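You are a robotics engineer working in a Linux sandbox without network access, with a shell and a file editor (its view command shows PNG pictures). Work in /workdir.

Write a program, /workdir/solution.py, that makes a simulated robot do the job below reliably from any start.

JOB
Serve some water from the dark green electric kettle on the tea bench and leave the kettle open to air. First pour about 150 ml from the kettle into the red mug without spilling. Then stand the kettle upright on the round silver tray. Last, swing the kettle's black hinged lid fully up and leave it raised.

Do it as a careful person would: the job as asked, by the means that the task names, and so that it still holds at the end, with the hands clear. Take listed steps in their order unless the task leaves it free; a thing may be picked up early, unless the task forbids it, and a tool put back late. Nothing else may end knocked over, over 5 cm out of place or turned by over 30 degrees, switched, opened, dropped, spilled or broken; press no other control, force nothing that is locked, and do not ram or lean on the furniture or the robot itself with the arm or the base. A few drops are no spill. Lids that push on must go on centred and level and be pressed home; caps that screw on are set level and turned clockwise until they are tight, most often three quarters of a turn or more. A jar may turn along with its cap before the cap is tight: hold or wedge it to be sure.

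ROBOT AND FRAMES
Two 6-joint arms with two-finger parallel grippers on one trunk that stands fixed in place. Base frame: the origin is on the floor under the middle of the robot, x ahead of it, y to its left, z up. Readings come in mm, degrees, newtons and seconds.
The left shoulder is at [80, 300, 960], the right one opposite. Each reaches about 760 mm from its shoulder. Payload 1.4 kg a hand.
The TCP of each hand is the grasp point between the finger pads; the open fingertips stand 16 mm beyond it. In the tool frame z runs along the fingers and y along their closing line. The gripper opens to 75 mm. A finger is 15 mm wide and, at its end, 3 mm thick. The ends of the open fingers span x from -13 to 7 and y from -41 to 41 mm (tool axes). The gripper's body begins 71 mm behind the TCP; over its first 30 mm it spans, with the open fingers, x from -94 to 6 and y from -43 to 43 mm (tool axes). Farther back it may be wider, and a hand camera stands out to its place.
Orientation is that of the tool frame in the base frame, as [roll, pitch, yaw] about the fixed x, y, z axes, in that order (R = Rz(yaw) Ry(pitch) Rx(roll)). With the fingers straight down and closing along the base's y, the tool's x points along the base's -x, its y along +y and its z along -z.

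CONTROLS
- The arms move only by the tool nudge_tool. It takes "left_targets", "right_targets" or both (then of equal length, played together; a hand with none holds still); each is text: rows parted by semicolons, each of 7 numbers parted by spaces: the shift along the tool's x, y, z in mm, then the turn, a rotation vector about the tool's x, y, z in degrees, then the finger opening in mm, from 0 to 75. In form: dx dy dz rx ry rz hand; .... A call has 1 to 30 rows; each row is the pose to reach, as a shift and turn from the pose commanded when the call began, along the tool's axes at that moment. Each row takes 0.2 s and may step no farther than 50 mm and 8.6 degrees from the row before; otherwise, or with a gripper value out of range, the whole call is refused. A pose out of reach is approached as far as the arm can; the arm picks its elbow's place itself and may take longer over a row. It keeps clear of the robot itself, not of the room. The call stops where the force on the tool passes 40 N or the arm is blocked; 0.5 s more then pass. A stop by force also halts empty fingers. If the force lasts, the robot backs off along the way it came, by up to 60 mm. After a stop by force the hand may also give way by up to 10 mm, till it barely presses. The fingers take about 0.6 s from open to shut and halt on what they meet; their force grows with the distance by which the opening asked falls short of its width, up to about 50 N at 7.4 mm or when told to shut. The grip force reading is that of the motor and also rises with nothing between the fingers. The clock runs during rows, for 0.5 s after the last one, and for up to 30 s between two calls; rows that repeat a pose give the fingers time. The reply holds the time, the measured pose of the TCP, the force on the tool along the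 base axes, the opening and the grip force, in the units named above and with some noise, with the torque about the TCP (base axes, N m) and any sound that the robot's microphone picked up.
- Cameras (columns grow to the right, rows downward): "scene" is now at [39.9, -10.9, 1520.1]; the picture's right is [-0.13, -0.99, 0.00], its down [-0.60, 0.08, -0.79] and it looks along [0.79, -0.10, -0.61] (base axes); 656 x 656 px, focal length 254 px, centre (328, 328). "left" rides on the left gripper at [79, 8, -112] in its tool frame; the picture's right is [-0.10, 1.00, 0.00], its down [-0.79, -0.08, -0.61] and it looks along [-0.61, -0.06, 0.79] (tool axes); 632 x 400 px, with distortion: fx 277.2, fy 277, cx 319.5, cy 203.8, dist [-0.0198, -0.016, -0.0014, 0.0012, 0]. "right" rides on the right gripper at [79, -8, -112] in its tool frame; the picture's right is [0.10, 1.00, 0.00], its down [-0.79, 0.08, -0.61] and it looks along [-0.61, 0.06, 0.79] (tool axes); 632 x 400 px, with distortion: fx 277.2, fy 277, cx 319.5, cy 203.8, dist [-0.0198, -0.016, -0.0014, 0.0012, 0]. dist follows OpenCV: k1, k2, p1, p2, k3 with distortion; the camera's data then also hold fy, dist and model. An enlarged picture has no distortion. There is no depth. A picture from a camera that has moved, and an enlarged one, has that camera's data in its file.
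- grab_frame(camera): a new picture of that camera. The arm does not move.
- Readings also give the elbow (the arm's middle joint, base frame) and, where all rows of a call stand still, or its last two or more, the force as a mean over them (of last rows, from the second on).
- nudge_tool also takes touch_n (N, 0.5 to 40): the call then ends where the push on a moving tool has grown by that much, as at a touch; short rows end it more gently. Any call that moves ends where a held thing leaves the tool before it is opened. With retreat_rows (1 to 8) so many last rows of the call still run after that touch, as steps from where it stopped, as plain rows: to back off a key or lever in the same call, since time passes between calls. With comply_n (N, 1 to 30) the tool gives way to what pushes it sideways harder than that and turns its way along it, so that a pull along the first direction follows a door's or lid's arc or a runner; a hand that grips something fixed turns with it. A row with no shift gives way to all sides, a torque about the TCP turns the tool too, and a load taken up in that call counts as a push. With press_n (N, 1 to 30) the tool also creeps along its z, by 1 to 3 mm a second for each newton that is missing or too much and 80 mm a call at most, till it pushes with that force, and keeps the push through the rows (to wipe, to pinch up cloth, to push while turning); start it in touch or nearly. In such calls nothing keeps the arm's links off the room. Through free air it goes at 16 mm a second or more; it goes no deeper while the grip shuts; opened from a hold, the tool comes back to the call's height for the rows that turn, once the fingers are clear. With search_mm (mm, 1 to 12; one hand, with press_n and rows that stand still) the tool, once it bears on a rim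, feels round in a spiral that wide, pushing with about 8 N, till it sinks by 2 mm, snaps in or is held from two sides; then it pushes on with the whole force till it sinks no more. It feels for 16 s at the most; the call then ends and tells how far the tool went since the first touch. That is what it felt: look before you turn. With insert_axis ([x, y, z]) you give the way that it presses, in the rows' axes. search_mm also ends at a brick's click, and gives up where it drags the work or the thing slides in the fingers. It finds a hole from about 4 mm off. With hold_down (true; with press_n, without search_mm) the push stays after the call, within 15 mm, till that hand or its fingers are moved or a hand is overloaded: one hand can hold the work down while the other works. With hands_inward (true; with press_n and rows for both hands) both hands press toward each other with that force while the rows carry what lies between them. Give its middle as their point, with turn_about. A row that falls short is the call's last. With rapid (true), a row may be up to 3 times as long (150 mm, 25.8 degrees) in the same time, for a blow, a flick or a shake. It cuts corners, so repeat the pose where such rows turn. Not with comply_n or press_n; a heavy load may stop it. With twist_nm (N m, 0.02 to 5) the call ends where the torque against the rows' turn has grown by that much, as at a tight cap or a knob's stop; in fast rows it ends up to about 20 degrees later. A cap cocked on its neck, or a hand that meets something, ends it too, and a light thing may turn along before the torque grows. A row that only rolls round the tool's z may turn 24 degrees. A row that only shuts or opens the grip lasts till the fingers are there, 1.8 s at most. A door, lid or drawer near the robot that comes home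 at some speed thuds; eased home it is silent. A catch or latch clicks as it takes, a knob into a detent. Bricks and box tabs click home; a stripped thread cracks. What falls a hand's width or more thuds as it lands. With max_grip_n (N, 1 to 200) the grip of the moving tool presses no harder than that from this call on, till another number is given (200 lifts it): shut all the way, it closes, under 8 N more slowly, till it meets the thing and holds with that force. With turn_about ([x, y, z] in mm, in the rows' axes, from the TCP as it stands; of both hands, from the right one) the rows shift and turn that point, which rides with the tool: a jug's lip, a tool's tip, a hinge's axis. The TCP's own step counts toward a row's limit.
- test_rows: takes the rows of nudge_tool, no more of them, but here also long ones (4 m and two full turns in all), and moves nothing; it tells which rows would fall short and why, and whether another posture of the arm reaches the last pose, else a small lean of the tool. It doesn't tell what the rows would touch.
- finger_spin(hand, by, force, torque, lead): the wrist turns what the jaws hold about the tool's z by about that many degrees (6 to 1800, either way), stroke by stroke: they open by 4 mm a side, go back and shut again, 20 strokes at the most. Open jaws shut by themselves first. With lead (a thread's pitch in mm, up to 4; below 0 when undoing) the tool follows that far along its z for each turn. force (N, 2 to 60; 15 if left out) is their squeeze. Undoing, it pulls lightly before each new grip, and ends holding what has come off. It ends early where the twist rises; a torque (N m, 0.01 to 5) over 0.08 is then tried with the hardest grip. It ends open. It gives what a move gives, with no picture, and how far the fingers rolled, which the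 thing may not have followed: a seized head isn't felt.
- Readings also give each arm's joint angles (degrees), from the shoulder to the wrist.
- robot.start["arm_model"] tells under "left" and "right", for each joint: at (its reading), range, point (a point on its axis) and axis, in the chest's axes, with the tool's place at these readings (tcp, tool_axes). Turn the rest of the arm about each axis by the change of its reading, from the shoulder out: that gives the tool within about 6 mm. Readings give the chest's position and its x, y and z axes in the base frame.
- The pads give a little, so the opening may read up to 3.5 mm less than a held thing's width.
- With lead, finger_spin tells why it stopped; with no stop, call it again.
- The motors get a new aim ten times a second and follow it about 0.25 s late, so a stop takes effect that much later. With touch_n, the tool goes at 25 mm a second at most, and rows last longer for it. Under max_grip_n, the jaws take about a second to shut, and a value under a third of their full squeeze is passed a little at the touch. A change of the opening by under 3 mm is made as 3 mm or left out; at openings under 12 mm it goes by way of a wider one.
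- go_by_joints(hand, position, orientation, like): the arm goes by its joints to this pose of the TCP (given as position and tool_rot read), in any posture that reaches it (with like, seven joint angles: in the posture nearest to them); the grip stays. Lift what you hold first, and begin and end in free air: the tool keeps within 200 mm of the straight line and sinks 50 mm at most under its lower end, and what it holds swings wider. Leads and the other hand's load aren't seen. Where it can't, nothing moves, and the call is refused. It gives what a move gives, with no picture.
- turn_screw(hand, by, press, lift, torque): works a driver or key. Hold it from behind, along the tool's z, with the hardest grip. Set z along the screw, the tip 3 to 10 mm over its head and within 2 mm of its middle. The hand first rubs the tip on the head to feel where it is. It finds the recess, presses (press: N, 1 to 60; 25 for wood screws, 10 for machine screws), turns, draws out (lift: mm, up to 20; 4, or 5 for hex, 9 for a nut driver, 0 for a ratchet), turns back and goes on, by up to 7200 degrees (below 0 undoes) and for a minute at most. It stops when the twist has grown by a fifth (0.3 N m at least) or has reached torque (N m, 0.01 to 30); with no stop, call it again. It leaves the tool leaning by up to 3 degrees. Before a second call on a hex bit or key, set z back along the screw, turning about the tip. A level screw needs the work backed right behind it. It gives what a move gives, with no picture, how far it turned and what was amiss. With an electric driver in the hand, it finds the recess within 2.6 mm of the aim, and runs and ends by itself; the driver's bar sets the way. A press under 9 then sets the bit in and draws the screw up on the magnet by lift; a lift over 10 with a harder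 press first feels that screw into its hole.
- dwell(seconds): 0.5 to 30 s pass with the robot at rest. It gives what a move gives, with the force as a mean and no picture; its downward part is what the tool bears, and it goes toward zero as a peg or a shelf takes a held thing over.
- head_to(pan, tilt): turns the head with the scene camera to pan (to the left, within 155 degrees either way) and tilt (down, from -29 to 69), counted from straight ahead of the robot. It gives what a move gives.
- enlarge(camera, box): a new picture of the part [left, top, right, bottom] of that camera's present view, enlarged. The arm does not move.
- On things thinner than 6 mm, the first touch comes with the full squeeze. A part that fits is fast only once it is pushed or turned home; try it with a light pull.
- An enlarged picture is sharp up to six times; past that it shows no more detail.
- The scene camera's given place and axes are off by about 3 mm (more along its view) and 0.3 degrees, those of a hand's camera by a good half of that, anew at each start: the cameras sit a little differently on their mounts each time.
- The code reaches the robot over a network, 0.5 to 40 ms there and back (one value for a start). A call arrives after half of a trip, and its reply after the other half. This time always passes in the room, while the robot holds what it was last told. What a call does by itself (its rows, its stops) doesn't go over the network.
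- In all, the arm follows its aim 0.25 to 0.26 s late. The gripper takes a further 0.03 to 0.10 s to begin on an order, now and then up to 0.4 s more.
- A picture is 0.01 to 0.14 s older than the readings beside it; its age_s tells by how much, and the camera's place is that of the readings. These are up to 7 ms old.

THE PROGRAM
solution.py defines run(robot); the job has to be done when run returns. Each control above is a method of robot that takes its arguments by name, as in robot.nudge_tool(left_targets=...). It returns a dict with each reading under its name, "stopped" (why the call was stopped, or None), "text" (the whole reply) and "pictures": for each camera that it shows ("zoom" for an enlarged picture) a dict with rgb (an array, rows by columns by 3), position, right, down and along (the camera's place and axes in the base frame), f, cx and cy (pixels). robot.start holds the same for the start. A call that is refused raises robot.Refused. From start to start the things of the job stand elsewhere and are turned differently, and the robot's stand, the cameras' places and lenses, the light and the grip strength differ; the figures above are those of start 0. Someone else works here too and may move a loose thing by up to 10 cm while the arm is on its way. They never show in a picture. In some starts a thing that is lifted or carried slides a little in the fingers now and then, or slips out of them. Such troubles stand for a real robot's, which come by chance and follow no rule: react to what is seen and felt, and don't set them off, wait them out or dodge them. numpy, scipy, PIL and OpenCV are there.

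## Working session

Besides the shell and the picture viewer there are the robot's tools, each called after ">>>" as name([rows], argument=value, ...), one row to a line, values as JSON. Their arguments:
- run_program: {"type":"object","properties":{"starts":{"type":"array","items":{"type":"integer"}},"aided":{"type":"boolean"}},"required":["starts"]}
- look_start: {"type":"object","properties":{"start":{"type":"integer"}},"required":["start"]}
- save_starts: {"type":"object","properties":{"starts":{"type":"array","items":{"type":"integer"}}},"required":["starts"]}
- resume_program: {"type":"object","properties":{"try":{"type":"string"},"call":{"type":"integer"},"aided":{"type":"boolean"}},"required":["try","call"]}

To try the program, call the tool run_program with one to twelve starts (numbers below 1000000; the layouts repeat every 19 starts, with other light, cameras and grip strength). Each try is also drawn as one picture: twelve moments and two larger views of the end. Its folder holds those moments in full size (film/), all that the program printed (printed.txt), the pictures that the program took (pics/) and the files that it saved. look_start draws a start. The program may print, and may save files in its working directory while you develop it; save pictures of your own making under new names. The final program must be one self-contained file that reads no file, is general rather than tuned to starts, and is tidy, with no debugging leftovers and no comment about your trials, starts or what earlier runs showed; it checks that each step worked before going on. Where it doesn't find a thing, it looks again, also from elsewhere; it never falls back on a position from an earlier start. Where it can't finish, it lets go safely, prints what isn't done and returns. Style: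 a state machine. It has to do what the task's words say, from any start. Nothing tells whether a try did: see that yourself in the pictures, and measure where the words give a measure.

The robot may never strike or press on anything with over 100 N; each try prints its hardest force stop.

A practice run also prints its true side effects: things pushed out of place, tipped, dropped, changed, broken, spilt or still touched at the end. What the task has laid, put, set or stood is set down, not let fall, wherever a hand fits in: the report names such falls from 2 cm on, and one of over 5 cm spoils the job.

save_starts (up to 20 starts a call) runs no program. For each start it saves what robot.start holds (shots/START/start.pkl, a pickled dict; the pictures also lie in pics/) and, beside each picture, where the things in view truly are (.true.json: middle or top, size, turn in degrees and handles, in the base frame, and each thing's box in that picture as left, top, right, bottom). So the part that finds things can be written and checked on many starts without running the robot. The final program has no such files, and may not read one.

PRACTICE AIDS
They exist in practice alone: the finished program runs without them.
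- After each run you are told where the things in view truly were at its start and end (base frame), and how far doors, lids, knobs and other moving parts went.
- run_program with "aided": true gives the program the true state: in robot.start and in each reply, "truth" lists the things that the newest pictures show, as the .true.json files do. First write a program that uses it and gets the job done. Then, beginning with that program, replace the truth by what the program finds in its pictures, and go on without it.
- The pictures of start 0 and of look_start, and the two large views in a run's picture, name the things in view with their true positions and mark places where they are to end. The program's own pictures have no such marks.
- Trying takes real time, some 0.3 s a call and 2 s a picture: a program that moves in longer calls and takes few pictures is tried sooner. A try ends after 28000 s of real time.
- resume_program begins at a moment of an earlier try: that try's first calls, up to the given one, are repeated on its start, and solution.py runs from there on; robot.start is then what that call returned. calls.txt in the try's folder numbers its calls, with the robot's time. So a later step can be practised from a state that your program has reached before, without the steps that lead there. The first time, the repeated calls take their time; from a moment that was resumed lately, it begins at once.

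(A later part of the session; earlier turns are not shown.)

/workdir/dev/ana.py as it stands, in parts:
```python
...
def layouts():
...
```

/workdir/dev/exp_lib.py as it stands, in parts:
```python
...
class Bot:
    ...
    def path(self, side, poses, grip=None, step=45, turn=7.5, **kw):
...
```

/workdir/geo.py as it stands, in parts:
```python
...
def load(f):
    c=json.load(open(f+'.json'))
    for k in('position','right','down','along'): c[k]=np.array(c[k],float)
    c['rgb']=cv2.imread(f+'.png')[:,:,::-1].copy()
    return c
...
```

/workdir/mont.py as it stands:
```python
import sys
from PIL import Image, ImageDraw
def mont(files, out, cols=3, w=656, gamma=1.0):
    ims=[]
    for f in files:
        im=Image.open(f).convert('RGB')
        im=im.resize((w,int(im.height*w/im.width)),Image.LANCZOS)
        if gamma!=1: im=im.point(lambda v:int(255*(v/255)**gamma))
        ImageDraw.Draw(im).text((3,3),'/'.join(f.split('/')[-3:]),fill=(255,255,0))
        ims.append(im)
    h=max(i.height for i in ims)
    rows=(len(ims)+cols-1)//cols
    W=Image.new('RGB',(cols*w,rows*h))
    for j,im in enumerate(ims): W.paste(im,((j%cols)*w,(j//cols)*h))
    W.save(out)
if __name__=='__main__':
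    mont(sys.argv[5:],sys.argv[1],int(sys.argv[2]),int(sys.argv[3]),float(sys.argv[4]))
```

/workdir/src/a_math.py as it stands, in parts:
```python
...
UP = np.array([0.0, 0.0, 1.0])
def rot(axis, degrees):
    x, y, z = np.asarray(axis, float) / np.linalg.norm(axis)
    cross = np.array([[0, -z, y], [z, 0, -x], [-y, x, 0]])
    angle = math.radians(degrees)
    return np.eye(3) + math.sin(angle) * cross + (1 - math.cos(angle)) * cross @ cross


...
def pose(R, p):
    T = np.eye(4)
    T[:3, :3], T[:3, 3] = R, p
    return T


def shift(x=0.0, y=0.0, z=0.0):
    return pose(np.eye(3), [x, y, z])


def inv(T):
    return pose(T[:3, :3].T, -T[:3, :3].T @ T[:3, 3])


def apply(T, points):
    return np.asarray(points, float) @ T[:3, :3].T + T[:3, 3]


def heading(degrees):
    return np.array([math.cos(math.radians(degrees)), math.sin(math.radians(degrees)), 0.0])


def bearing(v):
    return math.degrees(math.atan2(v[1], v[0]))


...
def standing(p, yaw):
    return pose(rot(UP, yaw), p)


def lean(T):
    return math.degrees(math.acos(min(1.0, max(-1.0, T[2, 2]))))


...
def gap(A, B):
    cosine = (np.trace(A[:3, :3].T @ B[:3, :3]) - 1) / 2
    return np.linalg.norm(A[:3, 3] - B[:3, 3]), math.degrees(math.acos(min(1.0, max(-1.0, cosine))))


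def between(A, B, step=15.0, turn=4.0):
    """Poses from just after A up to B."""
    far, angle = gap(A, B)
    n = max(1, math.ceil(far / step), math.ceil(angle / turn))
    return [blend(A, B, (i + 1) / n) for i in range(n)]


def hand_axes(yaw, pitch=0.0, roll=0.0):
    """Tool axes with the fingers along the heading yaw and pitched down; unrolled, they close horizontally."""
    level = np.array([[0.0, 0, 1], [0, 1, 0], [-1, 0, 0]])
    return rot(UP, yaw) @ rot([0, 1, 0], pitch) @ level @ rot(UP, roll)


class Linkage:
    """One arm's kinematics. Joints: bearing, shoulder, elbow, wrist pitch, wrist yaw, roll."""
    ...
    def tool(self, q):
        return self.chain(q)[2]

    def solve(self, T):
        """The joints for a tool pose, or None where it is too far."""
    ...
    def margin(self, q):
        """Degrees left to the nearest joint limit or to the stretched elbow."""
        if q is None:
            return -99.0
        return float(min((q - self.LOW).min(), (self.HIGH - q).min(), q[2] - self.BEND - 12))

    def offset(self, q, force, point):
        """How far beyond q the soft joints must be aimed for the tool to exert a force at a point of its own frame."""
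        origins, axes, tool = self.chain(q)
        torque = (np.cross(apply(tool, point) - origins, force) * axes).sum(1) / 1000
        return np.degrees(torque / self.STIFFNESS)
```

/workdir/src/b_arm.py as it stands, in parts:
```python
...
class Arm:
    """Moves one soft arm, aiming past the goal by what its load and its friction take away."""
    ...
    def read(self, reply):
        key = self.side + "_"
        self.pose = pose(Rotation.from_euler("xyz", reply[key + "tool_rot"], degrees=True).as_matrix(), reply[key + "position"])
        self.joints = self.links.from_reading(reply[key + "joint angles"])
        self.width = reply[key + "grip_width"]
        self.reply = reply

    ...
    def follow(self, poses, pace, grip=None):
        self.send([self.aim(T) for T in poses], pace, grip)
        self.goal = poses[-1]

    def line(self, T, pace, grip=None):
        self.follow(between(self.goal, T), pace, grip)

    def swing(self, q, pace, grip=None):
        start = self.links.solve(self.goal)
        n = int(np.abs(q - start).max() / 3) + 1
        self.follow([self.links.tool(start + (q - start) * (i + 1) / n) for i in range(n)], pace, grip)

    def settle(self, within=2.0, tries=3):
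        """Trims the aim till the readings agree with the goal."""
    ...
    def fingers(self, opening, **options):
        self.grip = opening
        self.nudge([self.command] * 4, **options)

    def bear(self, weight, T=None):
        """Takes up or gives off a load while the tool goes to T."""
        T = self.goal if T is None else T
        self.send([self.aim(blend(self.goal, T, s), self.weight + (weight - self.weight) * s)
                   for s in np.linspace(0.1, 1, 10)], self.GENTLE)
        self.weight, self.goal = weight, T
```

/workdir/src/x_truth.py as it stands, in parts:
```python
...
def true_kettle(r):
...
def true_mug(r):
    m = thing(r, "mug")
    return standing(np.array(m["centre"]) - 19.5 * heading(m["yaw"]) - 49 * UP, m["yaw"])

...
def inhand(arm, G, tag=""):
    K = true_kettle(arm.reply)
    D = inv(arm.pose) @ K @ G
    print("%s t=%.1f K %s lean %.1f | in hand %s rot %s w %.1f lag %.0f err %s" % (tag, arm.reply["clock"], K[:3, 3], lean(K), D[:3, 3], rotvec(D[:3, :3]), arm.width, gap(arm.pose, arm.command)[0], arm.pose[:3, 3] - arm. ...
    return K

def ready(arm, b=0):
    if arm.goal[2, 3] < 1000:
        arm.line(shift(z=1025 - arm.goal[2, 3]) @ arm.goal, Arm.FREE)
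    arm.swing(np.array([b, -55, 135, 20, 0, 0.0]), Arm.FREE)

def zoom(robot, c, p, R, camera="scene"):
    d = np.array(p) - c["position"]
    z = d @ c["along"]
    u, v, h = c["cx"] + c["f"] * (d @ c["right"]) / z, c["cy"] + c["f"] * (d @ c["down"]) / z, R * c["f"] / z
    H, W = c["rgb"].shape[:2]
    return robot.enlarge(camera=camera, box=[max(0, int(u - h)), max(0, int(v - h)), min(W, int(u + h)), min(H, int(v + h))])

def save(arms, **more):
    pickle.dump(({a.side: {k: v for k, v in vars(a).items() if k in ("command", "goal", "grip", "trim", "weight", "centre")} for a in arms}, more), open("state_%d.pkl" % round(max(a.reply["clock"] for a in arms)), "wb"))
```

>>> run_program(starts=[1], aided=true)

```text
start 1: the program crashed; ended at 28 s after 17 calls; force stops 0; side effects: mug tipped; serving tray was pushed out of place; mug was pushed out of place; picture: runs/016_start1/film.png
truly, at the start (base frame, mm): kettle middle [550.0, 149.0, 1018.0], turned -90.0 degrees; mug middle [531.0, -308.0, 969.0], turned 104.0 degrees; serving tray top [550.0, -60.0, 922.0], turned 0.0 degrees; kettle lid middle [551.0, 177.0, 1119.0], turned to -0.0 degrees (shut 0.0, open 82.0); kettle switch middle [453.0, 125.0, 942.0], turned to -0.0 degrees (shut 0.0, open 14.0); saucer middle [670.0, 280.0, 928.0], turned -115.0 degrees; spoons drawer middle [528.0, 121.0, 764.0], slid to 0.0 (shut 0.0, open 336.0); tokens drawer middle [528.0, -330.0, 764.0], slid to 0.0 (shut 0.0, open 336.0); tea glass middle [660.0, -380.0, 966.0], turned 150.0 degrees; serving tray middle [550.0, -60.0, 930.0], turned 0.0 degrees
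truly, at the end (base frame, mm): kettle middle [546.0, 197.0, 1018.0], turned -93.0 degrees; mug middle [570.0, -91.0, 954.0], turned 84.0 degrees; serving tray top [554.0, 37.0, 922.0], turned 8.0 degrees; kettle lid middle [548.0, 225.0, 1119.0], turned to -0.0 degrees (shut 0.0, open 82.0); serving tray middle [554.0, 37.0, 930.0], turned 8.0 degrees; kettle switch middle [449.0, 177.0, 942.0], turned to 0.0 degrees (shut 0.0, open 14.0); coffee pot middle [749.0, -139.0, 972.0], turned -80.0 degrees; spoons drawer middle [528.0, 121.0, 764.0], slid to 0.0 (shut 0.0, open 336.0); coffee pot middle [748.0, -265.0, 978.0], turned -85.0 degrees; tea glass middle [660.0, -380.0, 966.0], turned 150.0 degrees; saucer middle [670.0, 280.0, 928.0], turned -115.0 degrees; tokens drawer middle [528.0, -330.0, 764.0], slid to 0.0 (shut 0.0, open 336.0); coffee cup middle [781.0, 230.0, 948.0], turned -180.0 degrees; teaspoon middle [861.0, 140.0, 924.0], turned 10.0 degrees; sugar plunger middle [934.0, -100.0, 1138.0], slid to -0.0 (shut 0.0, open 12.0); coffee plunger middle [934.0, 60.0, 1138.0], slid to -0.0 (shut 0.0, open 12.0)
truly, parts that move: kettle lid turns from 0 (shut) to 82 (open) degrees: -0 at the start, -0 to -0 on the way, -0 at the end; kettle switch turns from 0 (shut) to 14 (open) degrees: -0 at the start, -0 to -0 on the way, 0 at the end; spoons drawer slides from 0 (shut) to 336 (open) mm: 0 at the start, 0 to 0 on the way, 0 at the end; tokens drawer slides from 0 (shut) to 336 (open) mm: 0 at the start, 0 to 0 on the way, 0 at the end; mill crank turns from 0 (shut) to 360 (open) degrees: -0 at the start, -0 to -0 on the way, -0 at the end; tea plunger slides from 0 (shut) to 12 (open) mm: -0 at the start, -0 to -0 on the way, -0 at the end; sugar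 plunger slides from 0 (shut) to 12 (open) mm: -0 at the start, -0 to -0 on the way, -0 at the end; coffee plunger slides from 0 (shut) to 12 (open) mm: -0 at the start, -0 to -0 on the way, -0 at the end
mug shut t=15.4 pos [ 535.6 -362.1 1004.6] err [1.8 0.8 0.6] dq [ 0.   0.2 -0.2 -0.1  0.3 -0.2] lag 6 w 9.5
[ 531.6 -329.9  920. ]
mug up t=17.4 pos [ 534.5 -362.8 1027.5] err [ 0.7  0.1 -6.5] dq [ 0.   0.5  0.6 -0.6 -0.  -0.4] lag 25 w 7.1
{'name': 'mug', 'centre': [532.0, -311.0, 989.0], 'size': [117.0, 78.0, 98.0], 'yaw': 106.0, 'tilt': 6, 'foot_top_z': [936.0, 1043.0], 'handles': [[517.0, -262.0, 995.0]]} [3.0, -0.3, -3.5] [-0.04, 0.09, -0.05]
Traceback (most recent call last):
  File "solution.py", line 361, in run
    R.line(shift(z=30) @ M2 @ Gm, Arm.GENTLE); R.settle(); show(R, "mug over"); print(thing(R.reply, "mug"))
                                               ~~~~~~~~^^
  File "solution.py", line 240, in settle
    self.follow([self.goal], self.GENTLE)
    ~~~~~~~~~~~^^^^^^^^^^^^^^^^^^^^^^^^^^
  File "solution.py", line 222, in follow
    self.send([self.aim(T) for T in poses], pace, grip)
    ~~~~~~~~~^^^^^^^^^^^^^^^^^^^^^^^^^^^^^^^^^^^^^^^^^^
  File "solution.py", line 207, in send
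    self.nudge(rows, **options)
    ~~~~~~~~~~^^^^^^^^^^^^^^^^^
  File "solution.py", line 219, in nudge
    raise Trouble(reply["stopped"])
<run_path>.Trouble: stopped in row 5 (right hand): the held thing left the tool; the commanded pose is now the measured one
```

```bash
cd /workdir && cat > dev/plan2.py <<'E'
import sys; sys.path.insert(0,'dev'); sys.path.insert(0,'src')
from ana import layouts
from a_math import *
np.set_printoptions(precision=0,suppress=True,linewidth=200)
kl,kr=Linkage('left'),Linkage('right')
SP=np.array([-82,0,195.])
def grasp(a,p=0,h=126,d=14): return pose(hand_axes(180+a,p),[121,0,h])@shift(z=d)
def cost(k,K,G,W,tilt=0):
    T=K@G; q=k.solve(T)
    if k.margin(q)<5: return 999,q
    s=math.sin(math.radians(tilt))
    com=np.array([10-20*s,0,70+10*s])
    qc=q+k.offset(q,UP*W,apply(inv(G),com))
    if k.margin(qc)<3: return 999,q
    return gap(k.tool(qc),T)[0],q
def pour(m,yaw,t):
    R=rot(UP,yaw)@rot([0,1,0],-t)
    z = 920 + max(125, 195 * math.cos(math.radians(t)) + np.interp(t, [0, 45], [60, 32]))
    tip = np.array([*(m + np.interp(t, [0, 50], [85, 15]) * heading(yaw))[:2], z])
    return pose(R,tip-R@SP)
C = pose(Rotation.from_matrix(np.array([[-0.10, 1.0, 0], [-0.79, -0.08, -0.61], [-0.61, -0.06, 0.79]]).T).as_matrix(), [79, 8, -112])
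if __name__=='__main__':
  rng=np.random.default_rng(0)
  Q=rng.uniform([-80,0,32,-82,-82,-112],[-20,85,110,82,82,112],(60000,6))
  Cs=np.array([kl.tool(q)@C for q in Q]); Ts=np.array([kl.tool(q) for q in Q])
  for i,(K,m,tr,dx) in enumerate(layouts()):
    s=f'{i:2d} D {np.linalg.norm(m[:2]-kr.base[:2]):.0f}'
    for a in(-90,90):
        G=grasp(a); ys=np.arange(0,360,4)
        c=np.array([max(cost(kr,pour(m,y,t),G,11.5,t)[0] for t in (0,30,60,85)) for y in ys])
        ok=ys[c<92]
        runs=np.split(ok,np.where(np.diff(ok)>4)[0]+1) if len(ok) else []
        s+=f' | a={a} min {c.min():.0f} '+' '.join(f'{r[0]}-{r[-1]}' for r in runs)
    d=(m+98*UP)-Cs[:,:3,3]; loc=np.einsum('nij,ni->nj',Cs[:,:3,:3],d)
    u,v=loc[:,0]/loc[:,2],loc[:,1]/loc[:,2]
    ok=(loc[:,2]>150)&(abs(u)<0.9)&(v>-0.55)&(v<-0.1)&(Ts[:,2,3]>1080)
    el=np.degrees(np.arctan2(-d[:,2],np.hypot(d[:,0],d[:,1]))); az=np.degrees(np.arctan2(-d[:,1],-d[:,0]))
    s+=' | el by az '+' '.join('%d:%.0f'%(A,el[ok&(abs(az-A)<5)].max(initial=0)) for A in (90,100,110,120,130,140))
    print(s)
E
python3 dev/plan2.py
```

```text
 0 D 540 | a=-90 min 84 200-200 | a=90 min 81 148-148 | el by az 90:39 100:39 110:41 120:45 130:40 140:41
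 1 D 476 | a=-90 min 81 204-204 | a=90 min 70 148-152 | el by az 90:44 100:50 110:42 120:44 130:47 140:43
 2 D 566 | a=-90 min 71 200-204 | a=90 min 72 152-156 | el by az 90:36 100:40 110:42 120:40 130:46 140:41
 3 D 605 | a=-90 min 78 212-216 | a=90 min 75 164-168 | el by az 90:44 100:46 110:43 120:43 130:50 140:44
 4 D 506 | a=-90 min 80 208-208 | a=90 min 78 156-156 | el by az 90:42 100:46 110:47 120:44 130:44 140:47
 5 D 461 | a=-90 min 86 204-204 | a=90 min 81 148-148 | el by az 90:48 100:41 110:43 120:44 130:44 140:43
 6 D 433 | a=-90 min 93  | a=90 min 89 156-156 | el by az 90:49 100:51 110:51 120:52 130:53 140:52
 7 D 520 | a=-90 min 83 208-208 | a=90 min 78 156-156 | el by az 90:41 100:44 110:46 120:43 130:46 140:46
 8 D 424 | a=-90 min 94  | a=90 min 88 152-152 | el by az 90:46 100:45 110:49 120:50 130:49 140:49
 9 D 448 | a=-90 min 87 216-216 | a=90 min 77 160-160 | el by az 90:51 100:48 110:52 120:52 130:53 140:51
10 D 487 | a=-90 min 73 200-204 | a=90 min 81 148-148 | el by az 90:38 100:47 110:43 120:43 130:45 140:42
11 D 465 | a=-90 min 78 196-196 | a=90 min 70 140-144 | el by az 90:43 100:41 110:46 120:45 130:41 140:44
12 D 567 | a=-90 min 76 192-196 | a=90 min 81 144-144 | el by az 90:36 100:36 110:38 120:41 130:37 140:36
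13 D 457 | a=-90 min 84 204-204 | a=90 min 82 148-148 | el by az 90:49 100:41 110:43 120:44 130:44 140:44
14 D 357 | a=-90 min 92  | a=90 min 93  | el by az 90:47 100:49 110:54 120:51 130:49 140:46
15 D 438 | a=-90 min 90 212-212 | a=90 min 72 156-156 | el by az 90:47 100:46 110:48 120:49 130:50 140:48
16 D 464 | a=-90 min 73 204-208 | a=90 min 75 152-152 | el by az 90:52 100:44 110:44 120:45 130:48 140:45
17 D 418 | a=-90 min 86 212-212 | a=90 min 95  | el by az 90:47 100:47 110:50 120:52 130:51 140:50
18 D 496 | a=-90 min 79 204-204 | a=90 min 77 152-152 | el by az 90:39 100:44 110:45 120:49 130:43 140:46
```

```bash
cd /workdir && cat > dev/e8lib.py <<'E'
SPOUT = np.array([-82.0, 0, 195])
def carried(links, G, point, place, tilt, wrist):
    """The kettle's pose with its point at the place, tilted, and turned so that the wrist yaw is as given."""
    R = rot([0, 1, 0], -tilt)
    T = pose(R, -R @ point) @ G
    back = -apply(T, [-links.OFFSET, 0, -links.HAND])
    yaw = wrist - bearing(T[:3, 2])
    aside = (rot(UP, yaw) @ back)[1]
    d = np.asarray(place) - links.base
    yaw += bearing(d) - math.degrees(math.asin(aside / math.hypot(d[0], d[1])))
    R = rot(UP, yaw) @ R
    return pose(R, place - R @ point)
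def pour(links, G, m, t, wrist, fix=np.zeros(3)):
    z = max(125, 195 * math.cos(math.radians(t)) + np.interp(t, [0, 45], [60, 35]))
    K = carried(links, G, SPOUT, m + z * UP, t, wrist)
    return carried(links, G, SPOUT, m + z * UP + np.interp(t, [0, 50], [85, 14]) * heading(bearing(K[:, 1]) - 90) + fix, t, wrist)
def best_view(links, target, az):
    s = links.sign
    C = pose(Rotation.from_matrix(np.array([[-0.10 * s, 1.0, 0], [-0.79, -0.08 * s, -0.61], [-0.61, -0.06 * s, 0.79]]).T).as_matrix(), [79, 8 * s, -112])
    def res(q):
        T = links.tool(q); c = T @ C
        d = target - c[:3, 3]; x, y, z = c[:3, :3].T @ d
        el = math.degrees(math.atan2(-d[2], math.hypot(d[0], d[1])))
        return [max(0, 62 - el) / 10, (bearing(-d) - az) / 10, 50 * max(0, abs(x / z) - 0.85), 50 * max(0, abs(y / z + 0.33) - 0.2), max(0, 230 - np.linalg.norm(d)) / 10, max(0, 1100 - T[2, 3]) / 10]
    best = None
    for roll in (-100, -60, 60, 100):
        for wy in (-30, 30):
            r = least_squares(res, [bearing(target - links.base), 40, 50, 30, wy, roll], bounds=([-140, -80, 30, -82, -82, -112], [140, 110, 170, 82, 82, 112]), max_nfev=40, x_scale=10)
            if best is None or r.cost < best.cost: best = r
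    return best.x, np.array(res(best.x))
E
cat > dev/e8.py <<'E'
def run(robot):
    L, R = Arm(robot, "left"), Arm(robot, "right")
    ready(L, 40); ready(R, -10)
    robot.head_to(pan=0, tilt=45)
    r = robot.grab_frame(camera="scene"); cam = r["pictures"]["scene"]
    m = true_mug(r)[:3, 3]
    K = true_kettle(r); K = standing([*K[:2, 3], 920], bearing(K[:, 0]))
    G = pose(hand_axes(90), [121, 0, 126]) @ shift(z=14)
    R.swing(np.array([50, -55, 135, 20, -40, 0.0]), Arm.FREE, 54)
    R.swing(R.links.solve(shift(z=10) @ K @ G @ shift(z=-70)), Arm.FREE)
    R.settle()
    R.line(K @ G, Arm.GENTLE); R.settle()
    R.fingers(0); inhand(R, G, "shut")
    R.centre = apply(inv(G), [10, 0, 70])
    R.bear(6); inhand(R, G, "bear")
    O = np.zeros(3)
    K1 = carried(R.links, G, O, K[:3, 3] + [-30, -10, 0], 0, -76)
    R.follow([T @ G for T in between(K, K1)], Arm.LOADED); inhand(R, G, "turn")
    R.bear(10.5, shift(z=20) @ R.goal); inhand(R, G, "lift")
    K2 = pour(R.links, G, m, 0, -76)
    R.line(shift(z=50) @ R.goal, Arm.LOADED)
    R.follow([carried(R.links, G, O, (K1[:3, 3] + 70 * UP) * (1 - s) + K2[:3, 3] * s, 0, -76) @ G for s in np.linspace(0, 1, 30)], Arm.LOADED); R.settle(3, 2)
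    K = inhand(R, G, "at mug")
    last = 0
    for t in (30, 45, 50):
        fix = apply(R.pose @ inv(G), SPOUT) - apply(K, SPOUT)
        s = math.sin(math.radians(t))
        R.centre = apply(inv(G), [10 - 20 * s, 0, 70 + 10 * s])
        R.follow([pour(R.links, G, m, a, -76, fix) @ G for a in np.linspace(last, t, 8)], Arm.LOADED); R.settle(3, 2); last = t
        K = inhand(R, G, "tilt %d" % t); print("   spout", apply(K, SPOUT) - m, "fix", fix, R.reply.get("heard"))
    q, e = best_view(L.links, m + 98 * UP, 100); print(q, e)
    L.swing(np.array([10, -20, 70, 40, 0, 0.0]), Arm.FREE)
    L.swing(np.array([-20, 15, 40, 40, 0, q[5]]), Arm.FREE)
    L.swing(q, Arm.FREE)
    hand = robot.grab_frame(camera="left")["pictures"]["left"]
    zoom(robot, hand, m + 110 * UP, 100, "left")
    robot.grab_frame(camera="scene"); zoom(robot, cam, m + 150 * UP, 200)
    R.read(robot.dwell(seconds=0.5))
    save([L, R], m=m, G=G, fix=fix, hand=hand, cam=cam)
E
cat src/a_math.py src/b_arm.py src/x_truth.py dev/e8lib.py dev/e8.py > solution.py
```

```text
(no output)
```

>>> run_program(starts=[1], aided=true)

```text
start 1: the program ran to its end; ended at 58 s after 28 calls; force stops 0; side effects: kettle tipped; kettle is still touched; picture: runs/017_start1/film.png
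truly, at the start (base frame, mm): kettle middle [550.0, 149.0, 1018.0], turned -90.0 degrees; mug middle [531.0, -308.0, 969.0], turned 104.0 degrees; serving tray top [550.0, -60.0, 922.0], turned 0.0 degrees; kettle lid middle [551.0, 177.0, 1119.0], turned to -0.0 degrees (shut 0.0, open 82.0); kettle switch middle [453.0, 125.0, 942.0], turned to -0.0 degrees (shut 0.0, open 14.0); saucer middle [670.0, 280.0, 928.0], turned -115.0 degrees; spoons drawer middle [528.0, 121.0, 764.0], slid to 0.0 (shut 0.0, open 336.0); tokens drawer middle [528.0, -330.0, 764.0], slid to 0.0 (shut 0.0, open 336.0); tea glass middle [660.0, -380.0, 966.0], turned 150.0 degrees; serving tray middle [550.0, -60.0, 930.0], turned 0.0 degrees
truly, at the end (base frame, mm): kettle middle [387.0, -382.0, 1101.0], turned -161.0 degrees; mug middle [531.0, -308.0, 969.0], turned 104.0 degrees; kettle lid middle [475.0, -351.0, 1148.0], turned to -0.0 degrees (shut 0.0, open 82.0); kettle switch middle [286.0, -316.0, 1067.0], turned to -0.0 degrees (shut 0.0, open 14.0); tea glass middle [660.0, -380.0, 966.0], turned 150.0 degrees; serving tray middle [550.0, -60.0, 930.0], turned 0.0 degrees; coffee pot middle [748.0, -265.0, 978.0], turned -85.0 degrees
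truly, parts that move: kettle lid turns from 0 (shut) to 82 (open) degrees: -0 at the start, -0 to -0 on the way, -0 at the end; kettle switch turns from 0 (shut) to 14 (open) degrees: -0 at the start, -0 to -0 on the way, -0 at the end; spoons drawer slides from 0 (shut) to 336 (open) mm: 0 at the start, 0 to 0 on the way, 0 at the end; tokens drawer slides from 0 (shut) to 336 (open) mm: 0 at the start, 0 to 0 on the way, 0 at the end; coffee plate dial turns from 0 (shut) to 160 (open) degrees: 0 at the start, 0 to 0 on the way, 0 at the end; coffee plunger slides from 0 (shut) to 12 (open) mm: -0 at the start, -0 to -0 on the way, -0 at the end; sugar plunger slides from 0 (shut) to 12 (open) mm: -0 at the start, -0 to -0 on the way, -0 at the end
shut t=18.4 K [550.8 177.4 920.1] lean 0.1 | in hand [-0.6 -0.7 -0.3] rot [ 0.4 -0.2  1.3] w 21.1 lag 4 err [ 0.2  0.2 -0.6]
bear t=20.8 K [550.9 177.6 920. ] lean 0.1 | in hand [ 2.4  0.  -0.6] rot [0.5 0.2 0.7] w 21.1 lag 70 err [ 0.4 -0.3  2.5]
turn t=23.3 K [532.3 159.4 920.6] lean 0.5 | in hand [ 1.1 -0.5  3.9] rot [ 0.7 -0.4  1. ] w 21.1 lag 50 err [ 5.  -6.   1.2]
lift t=25.4 K [529.2 163.4 927. ] lean 0.6 | in hand [3.  0.7 3. ] rot [ 0.4 -0.4  0.4] w 21.1 lag 100 err [ 3.9 -2.2 -8.8]
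at mug t=37.6 K [ 381.1 -380.9  983.7] lean 6.3 | in hand [ 1.3 -2.2 -1.4] rot [3.9 6.1 1. ] w 21.1 lag 59 err [2.5 0.3 1.5]
tilt 30 t=42.3 K [ 340.8 -390.7 1001.1] lean 29.4 | in hand [ 1.1 -3.1 -0.1] rot [4.4 5.5 1.3] w 21.1 lag 49 err [ 1.4 -0.4 -2.5]
   spout [-34.2 -18.  210.8] fix [-3.5 19.8 -2.7] None
tilt 45 t=44.8 K [ 336.5 -398.9 1010.3] lean 43.1 | in hand [ 0.5 -3.6 -0. ] rot [4.9 5.  1.5] w 21.1 lag 40 err [-0.5 -0.5  0.7]
   spout [-16.7  -8.8 176.5] fix [-7.6 21.2 -5.6] None
tilt 50 t=46.5 K [ 336.  -401.  1012.8] lean 48.2 | in hand [ 0.5 -3.3  0.2] rot [5.  5.1 1.4] w 21.1 lag 39 err [-0.7 -0.6  0.6]
   spout [-11.6  -6.1 161.8] fix [-10.1  21.2  -7.2] None
[-52.7  48.9  30.   17.3 -20.8 112. ] [0.8 0.1 0.  0.  0.  0. ]
```

```bash
cd /workdir && ls runs/017_start1/*.pkl && cat > dev/embed.py <<'E'
import sys,pickle,base64
a,more=pickle.load(open(sys.argv[1],'rb'))
for v in more.values():
    if isinstance(v,dict) and 'rgb' in v: v['shape']=v.pop('rgb').shape
print('''
def restore(robot):
    import base64
    a, more = pickle.loads(base64.b64decode("%s"))
    for v in more.values():
        if isinstance(v, dict) and "shape" in v: v["rgb"] = np.zeros(v["shape"], np.uint8)
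    arms = [Arm(robot, "left"), Arm(robot, "right")]
    for arm in arms: vars(arm).update(a[arm.side])
    return arms[0], arms[1], more
''' % base64.b64encode(pickle.dumps((a,more))).decode())
E
cat > dev/e9.py <<'E'
def run(robot):
    L, R, z = restore(robot)
    m, G, fix, hand, cam = (z[k] for k in ("m", "G", "fix", "hand", "cam"))
    K = true_kettle(robot.start)
    for t in range(53, 80, 3):
        fix = apply(R.pose @ inv(G), SPOUT) - apply(K, SPOUT)
        s = math.sin(math.radians(t))
        R.centre = apply(inv(G), [10 - 20 * s, 0, 70 + 10 * s])
        R.follow([pour(R.links, G, m, t, -76, fix) @ G], Arm.CREEP); R.settle(3, 1)
        zoom(robot, hand, m + 100 * UP, 75, "left")
        r = robot.dwell(seconds=2); R.read(r)
        zoom(robot, hand, m + 100 * UP, 75, "left")
        r = robot.grab_frame(camera="scene")
        K = true_kettle(r)
        print(t, "lean %.1f" % lean(K), "spout", apply(K, SPOUT) - m, R.reply.get("heard"), R.reply["right_mean force"], R.reply["right_torque"])
        if t == 71: print(r["truth"][:2]); break
E
python3 dev/embed.py runs/017_start1/state_58.pkl > /tmp/st.py; cat src/a_math.py src/b_arm.py src/x_truth.py dev/e8lib.py /tmp/st.py dev/e9.py > solution.py; tail -2 runs/017_start1/calls.txt
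```

```text
runs/017_start1/state_58.pkl
27 57.3 s enlarge
28 58.4 s dwell
```

>>> resume_program(try="runs/017_start1", call=28, aided=true)

```text
start 1: the program ran to its end; ended at 91 s after 42 calls; force stops 0; side effects: kettle tipped; kettle is still touched; picture: runs/018_start1/film.png
truly, at the start (base frame, mm): kettle middle [550.0, 149.0, 1018.0], turned -90.0 degrees; mug middle [531.0, -308.0, 969.0], turned 104.0 degrees; serving tray top [550.0, -60.0, 922.0], turned 0.0 degrees; kettle lid middle [551.0, 177.0, 1119.0], turned to -0.0 degrees (shut 0.0, open 82.0); kettle switch middle [453.0, 125.0, 942.0], turned to -0.0 degrees (shut 0.0, open 14.0); saucer middle [670.0, 280.0, 928.0], turned -115.0 degrees; spoons drawer middle [528.0, 121.0, 764.0], slid to 0.0 (shut 0.0, open 336.0); tokens drawer middle [528.0, -330.0, 764.0], slid to 0.0 (shut 0.0, open 336.0); tea glass middle [660.0, -380.0, 966.0], turned 150.0 degrees; serving tray middle [550.0, -60.0, 930.0], turned 0.0 degrees
truly, at the end (base frame, mm): kettle middle [388.0, -382.0, 1102.0], turned -161.0 degrees; mug middle [531.0, -308.0, 969.0], turned 104.0 degrees; serving tray top [550.0, -60.0, 922.0], turned 0.0 degrees; kettle lid middle [478.0, -349.0, 1144.0], turned to -0.0 degrees (shut 0.0, open 82.0); kettle switch middle [286.0, -317.0, 1072.0], turned to -0.0 degrees (shut 0.0, open 14.0); tea glass middle [660.0, -380.0, 966.0], turned 150.0 degrees; serving tray middle [550.0, -60.0, 930.0], turned 0.0 degrees; coffee pot middle [748.0, -265.0, 978.0], turned -85.0 degrees; coffee pot middle [749.0, -139.0, 972.0], turned -80.0 degrees
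truly, parts that move: kettle lid turns from 0 (shut) to 82 (open) degrees: -0 at the start, -0 to -0 on the way, -0 at the end; kettle switch turns from 0 (shut) to 14 (open) degrees: -0 at the start, -0 to -0 on the way, -0 at the end; spoons drawer slides from 0 (shut) to 336 (open) mm: 0 at the start, 0 to 0 on the way, 0 at the end; tokens drawer slides from 0 (shut) to 336 (open) mm: 0 at the start, 0 to 0 on the way, 0 at the end; coffee plate dial turns from 0 (shut) to 160 (open) degrees: 0 at the start, 0 to 0 on the way, 0 at the end; coffee plunger slides from 0 (shut) to 12 (open) mm: -0 at the start, -0 to -0 on the way, -0 at the end; sugar plunger slides from 0 (shut) to 12 (open) mm: -0 at the start, -0 to -0 on the way, -0 at the end
53 lean 49.7 spout [ -9.8  -7.6 162.1] None [-1.44, -2.1, -10.37] [-0.23, 0.08, -0.04]
56 lean 51.2 spout [-11.4  -7.2 156.4] None [-4.63, -2.62, -12.83] [-0.16, 0.04, -0.05]
59 lean 51.0 spout [-11.3  -6.8 156.8] None [-4.69, -2.5, -12.59] [-0.23, 0.08, -0.03]
62 lean 51.1 spout [-11.3  -6.7 156.8] None [-4.18, -2.34, -12.5] [-0.19, 0.04, 0.01]
65 lean 51.1 spout [-11.2  -6.6 156.9] None [-4.11, -2.15, -12.35] [-0.2, 0.07, -0.05]
68 lean 51.1 spout [-11.2  -6.1 156.8] None [-4.11, -2.22, -12.09] [-0.22, 0.03, -0.03]
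71 lean 51.2 spout [-10.8  -6.2 156.7] None [-3.79, -2.14, -12.11] [-0.2, 0.01, -0.03]
[{'name': 'kettle', 'centre': [388.0, -382.0, 1102.0], 'size': [219.0, 156.0, 196.0], 'yaw': -161.0, 'tilt': 51, 'foot_top_z': [954.0, 1250.0], 'handles': [[343.0, -396.0, 1185.0]]}, {'name': 'mug', 'centre': [531.0, -308.0, 969.0], 'size': [117.0, 78.0, 98.0], 'yaw': 104.0, 'tilt': 0, 'foot_top_z': [920.0, 1018.0], 'handles': [[519.0, -258.0, 976.0]]}]
```

```bash
cd /workdir && ls runs/017_start1/pics/*.png | tail -4; ls runs/018_start1/pics/*.png | tail -3; python3 mont.py /tmp/m.png 2 600 0.8 $(ls runs/017_start1/pics/*.png | tail -4)
cat > dev/e9b.py <<'E'
def run(robot):
    L, R, z = restore(robot)
    m, G, fix, hand, cam = (z[k] for k in ("m", "G", "fix", "hand", "cam"))
    for t in (56, 62):
        R.follow([pour(R.links, G, m, t, -76, fix) @ G], Arm.CREEP)
        print(R.links.solve(R.command), R.joints)
    print(R.reply["text"])
E
cat src/a_math.py src/b_arm.py src/x_truth.py dev/e8lib.py /tmp/st.py dev/e9b.py > solution.py
```

```text
runs/017_start1/pics/032_left.png
runs/017_start1/pics/033_zoom.png
runs/017_start1/pics/034_scene.png
runs/017_start1/pics/035_zoom.png
runs/018_start1/pics/078_zoom.png
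runs/018_start1/pics/080_zoom.png
runs/018_start1/pics/081_scene.png
```

View /tmp/m.png

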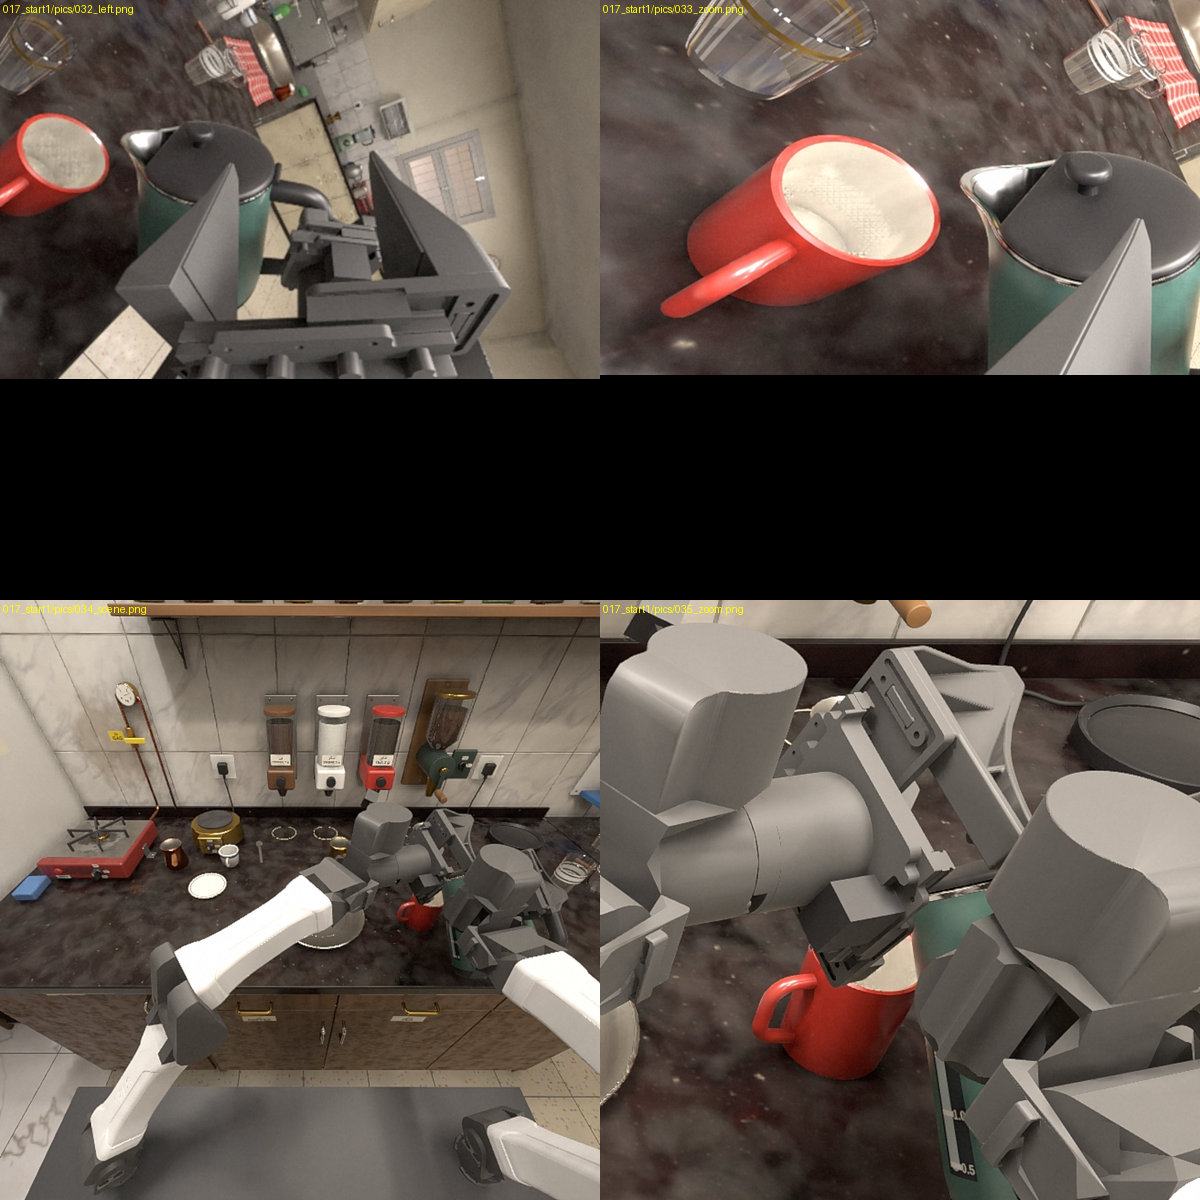

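>>> resume_program(try="runs/017_start1", call=28)

```text
start 1: the program ran to its end; ended at 61 s after 2 calls; force stops 0; side effects: kettle tipped; kettle is still touched; picture: runs/019_start1/film.png
truly, at the start (base frame, mm): kettle middle [550.0, 149.0, 1018.0], turned -90.0 degrees; mug middle [531.0, -308.0, 969.0], turned 104.0 degrees; serving tray top [550.0, -60.0, 922.0], turned 0.0 degrees; kettle lid middle [551.0, 177.0, 1119.0], turned to -0.0 degrees (shut 0.0, open 82.0); kettle switch middle [453.0, 125.0, 942.0], turned to -0.0 degrees (shut 0.0, open 14.0); saucer middle [670.0, 280.0, 928.0], turned -115.0 degrees; spoons drawer middle [528.0, 121.0, 764.0], slid to 0.0 (shut 0.0, open 336.0); tokens drawer middle [528.0, -330.0, 764.0], slid to 0.0 (shut 0.0, open 336.0); tea glass middle [660.0, -380.0, 966.0], turned 150.0 degrees; serving tray middle [550.0, -60.0, 930.0], turned 0.0 degrees
truly, at the end (base frame, mm): kettle middle [389.0, -383.0, 1103.0], turned -162.0 degrees; mug middle [531.0, -308.0, 969.0], turned 104.0 degrees; kettle lid middle [479.0, -351.0, 1146.0], turned to -0.0 degrees (shut 0.0, open 82.0); kettle switch middle [287.0, -317.0, 1072.0], turned to -0.0 degrees (shut 0.0, open 14.0); tea glass middle [660.0, -380.0, 966.0], turned 150.0 degrees; serving tray middle [550.0, -60.0, 930.0], turned 0.0 degrees; coffee pot middle [748.0, -265.0, 978.0], turned -85.0 degrees; coffee pot middle [749.0, -139.0, 972.0], turned -80.0 degrees
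truly, parts that move: kettle lid turns from 0 (shut) to 82 (open) degrees: -0 at the start, -0 to -0 on the way, -0 at the end; kettle switch turns from 0 (shut) to 14 (open) degrees: -0 at the start, -0 to -0 on the way, -0 at the end; spoons drawer slides from 0 (shut) to 336 (open) mm: 0 at the start, 0 to 0 on the way, 0 at the end; tokens drawer slides from 0 (shut) to 336 (open) mm: 0 at the start, 0 to 0 on the way, 0 at the end
[ 13.4 -18.3 117.3 -20.5 -75.7 -57.4] [ 12.9 -18.2 121.2 -13.8 -76.2 -53.2]
[ 14.  -14.8 115.9 -21.4 -75.7 -64.4] [ 12.9 -18.2 121.2 -13.8 -76.2 -53.2]
clock: 61.4
left_position: [470.2, -254.1, 1236.7]
left_tool_rot: [95.9, -19.3, 16.1]
left_wrist_force: [-0.5, 3.6, -0.7]
left_torque: [0.09, 0.16, -0.12]
left_grip_width: 75.1
left_finger_force: 0.1
left_joint angles: [52.0, 48.6, 0.0, 28.9, 18.4, 70.1, -111.4]
left_elbow: [194.1, 127.9, 1134.1]
right_position: [360.7, -405.3, 1189.3]
right_tool_rot: [-89.7, 37.7, -153.1]
right_wrist_force: [-5.7, -1.7, -14.1]
right_torque: [-0.24, 0.1, 0.01]
right_grip_width: 21.1
right_finger_force: 59.4
right_joint angles: [12.9, -18.2, 0.0, 121.2, -13.8, 166.2, -53.2]
right_elbow: [-0.9, -313.9, 1211.2]
right hand out of reach, approached as far as the arm can: row 3 (row 3: the arm would meet the other arm; short by 3.0 mm and 2.0 degrees)
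right joints allow a turn about the tool's z of: [170.0, 0.0]
chest position: [0.1, -0.2, 960.2]
chest axes: [[1.0, 0.0, -0.0001], [0.0, 1.0, 0.0001], [0.0001, -0.0001, 1.0]]
head pan, tilt: [0.0, 45.1]
```

```bash
cd /workdir && python3 - <<'E'
s=open('dev/e9.py').read()
s=s.replace('''    K = true_kettle(robot.start)
''','''    K = true_kettle(robot.start)
    L.swing(L.links.solve(L.goal) + [8, 0, 0, 0, -8, 0], Arm.FREE)
    hand = robot.grab_frame(camera="left")["pictures"]["left"]
''').replace("range(53, 80, 3)","range(53, 80, 2)").replace('if t == 71: print(r["truth"][:2]); break','''if "meet" in R.reply["text"]: print("meet")
        if t == 69: break''').replace("    zoom(robot, hand, m + 100 * UP, 75, \"left\")\n        r = robot.dwell","    r = robot.dwell").replace("        r = robot.dwell(seconds=2)","        r = robot.dwell(seconds=1)")
s+='''    save([L, R], m=m, G=G, fix=fix, hand=hand, cam=cam)
'''
open('dev/e9.py','w').write(s)
E
cat dev/e9.py; cat src/a_math.py src/b_arm.py src/x_truth.py dev/e8lib.py /tmp/st.py dev/e9.py > solution.py
```

```text
def run(robot):
    L, R, z = restore(robot)
    m, G, fix, hand, cam = (z[k] for k in ("m", "G", "fix", "hand", "cam"))
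    K = true_kettle(robot.start)
    L.swing(L.links.solve(L.goal) + [8, 0, 0, 0, -8, 0], Arm.FREE)
    hand = robot.grab_frame(camera="left")["pictures"]["left"]
    for t in range(53, 80, 2):
        fix = apply(R.pose @ inv(G), SPOUT) - apply(K, SPOUT)
        s = math.sin(math.radians(t))
        R.centre = apply(inv(G), [10 - 20 * s, 0, 70 + 10 * s])
        R.follow([pour(R.links, G, m, t, -76, fix) @ G], Arm.CREEP); R.settle(3, 1)
        r = robot.dwell(seconds=1); R.read(r)
        zoom(robot, hand, m + 100 * UP, 75, "left")
        r = robot.grab_frame(camera="scene")
        K = true_kettle(r)
        print(t, "lean %.1f" % lean(K), "spout", apply(K, SPOUT) - m, R.reply.get("heard"), R.reply["right_mean force"], R.reply["right_torque"])
        if "meet" in R.reply["text"]: print("meet")
        if t == 69: break
    save([L, R], m=m, G=G, fix=fix, hand=hand, cam=cam)
```

>>> resume_program(try="runs/017_start1", call=28, aided=true)

```text
start 1: the program ran to its end; ended at 89 s after 39 calls; force stops 0; side effects: kettle tipped; kettle is still touched; picture: runs/020_start1/film.png
truly, at the start (base frame, mm): kettle middle [550.0, 149.0, 1018.0], turned -90.0 degrees; mug middle [531.0, -308.0, 969.0], turned 104.0 degrees; serving tray top [550.0, -60.0, 922.0], turned 0.0 degrees; kettle lid middle [551.0, 177.0, 1119.0], turned to -0.0 degrees (shut 0.0, open 82.0); kettle switch middle [453.0, 125.0, 942.0], turned to -0.0 degrees (shut 0.0, open 14.0); saucer middle [670.0, 280.0, 928.0], turned -115.0 degrees; spoons drawer middle [528.0, 121.0, 764.0], slid to 0.0 (shut 0.0, open 336.0); tokens drawer middle [528.0, -330.0, 764.0], slid to 0.0 (shut 0.0, open 336.0); tea glass middle [660.0, -380.0, 966.0], turned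 150.0 degrees; serving tray middle [550.0, -60.0, 930.0], turned 0.0 degrees
truly, at the end (base frame, mm): kettle middle [399.0, -380.0, 1107.0], turned -165.0 degrees; mug middle [531.0, -308.0, 969.0], turned 104.0 degrees; serving tray top [550.0, -60.0, 922.0], turned 0.0 degrees; kettle lid middle [495.0, -341.0, 1121.0], turned to -0.0 degrees (shut 0.0, open 82.0); kettle switch middle [290.0, -320.0, 1094.0], turned to -0.0 degrees (shut 0.0, open 14.0); serving tray middle [550.0, -60.0, 930.0], turned 0.0 degrees; tea glass middle [660.0, -380.0, 966.0], turned 150.0 degrees; coffee pot middle [748.0, -265.0, 978.0], turned -85.0 degrees; coffee pot middle [749.0, -139.0, 972.0], turned -80.0 degrees; steel jug middle [793.0, -406.0, 980.0], turned -160.0 degrees; tea plunger middle [934.0, -260.0, 1138.0], slid to -0.0 (shut 0.0, open 12.0)
truly, parts that move: kettle lid turns from 0 (shut) to 82 (open) degrees: -0 at the start, -0 to -0 on the way, -0 at the end; kettle switch turns from 0 (shut) to 14 (open) degrees: -0 at the start, -0 to -0 on the way, -0 at the end; spoons drawer slides from 0 (shut) to 336 (open) mm: 0 at the start, 0 to 0 on the way, 0 at the end; tokens drawer slides from 0 (shut) to 336 (open) mm: 0 at the start, 0 to 0 on the way, 0 at the end; tea plunger slides from 0 (shut) to 12 (open) mm: -0 at the start, -0 to -0 on the way, -0 at the end
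53 lean 50.5 spout [-10.5  -5.7 155.7] None [-2.68, -1.33, -13.15] [-0.23, 0.1, -0.06]
55 lean 52.7 spout [-11.6  -5.9 149.5] None [-3.78, -1.41, -13.16] [-0.21, 0.16, -0.03]
57 lean 54.5 spout [-11.6  -6.1 143.6] None [-3.72, -1.52, -12.93] [-0.18, 0.08, 0.05]
59 lean 56.5 spout [-11.7  -6.3 138. ] None [-3.84, -1.36, -13.37] [-0.17, 0.04, -0.03]
61 lean 58.5 spout [-12.1  -6.4 132.5] None [-3.32, -1.05, -12.75] [-0.16, 0.04, -0.04]
63 lean 60.8 spout [-11.9  -7.  125.6] None [-1.92, -0.91, -11.83] [-0.14, 0.03, -0.04]
65 lean 62.6 spout [-11.1  -6.  127.1] None [-3.1, -1.17, -11.87] [-0.13, 0.0, 0.0]
67 lean 64.3 spout [-10.5  -6.1 124.3] None [-3.73, -1.65, -12.93] [-0.05, -0.16, -0.02]
69 lean 66.8 spout [-11.9  -6.9 123. ] None [-3.97, -1.78, -12.83] [-0.02, -0.07, -0.01]
```

```bash
cd /workdir && python3 mont.py /tmp/m.png 3 520 1.0 $(ls runs/020_start1/pics/*zoom.png | tail -9)
```

```text
(no output)
```

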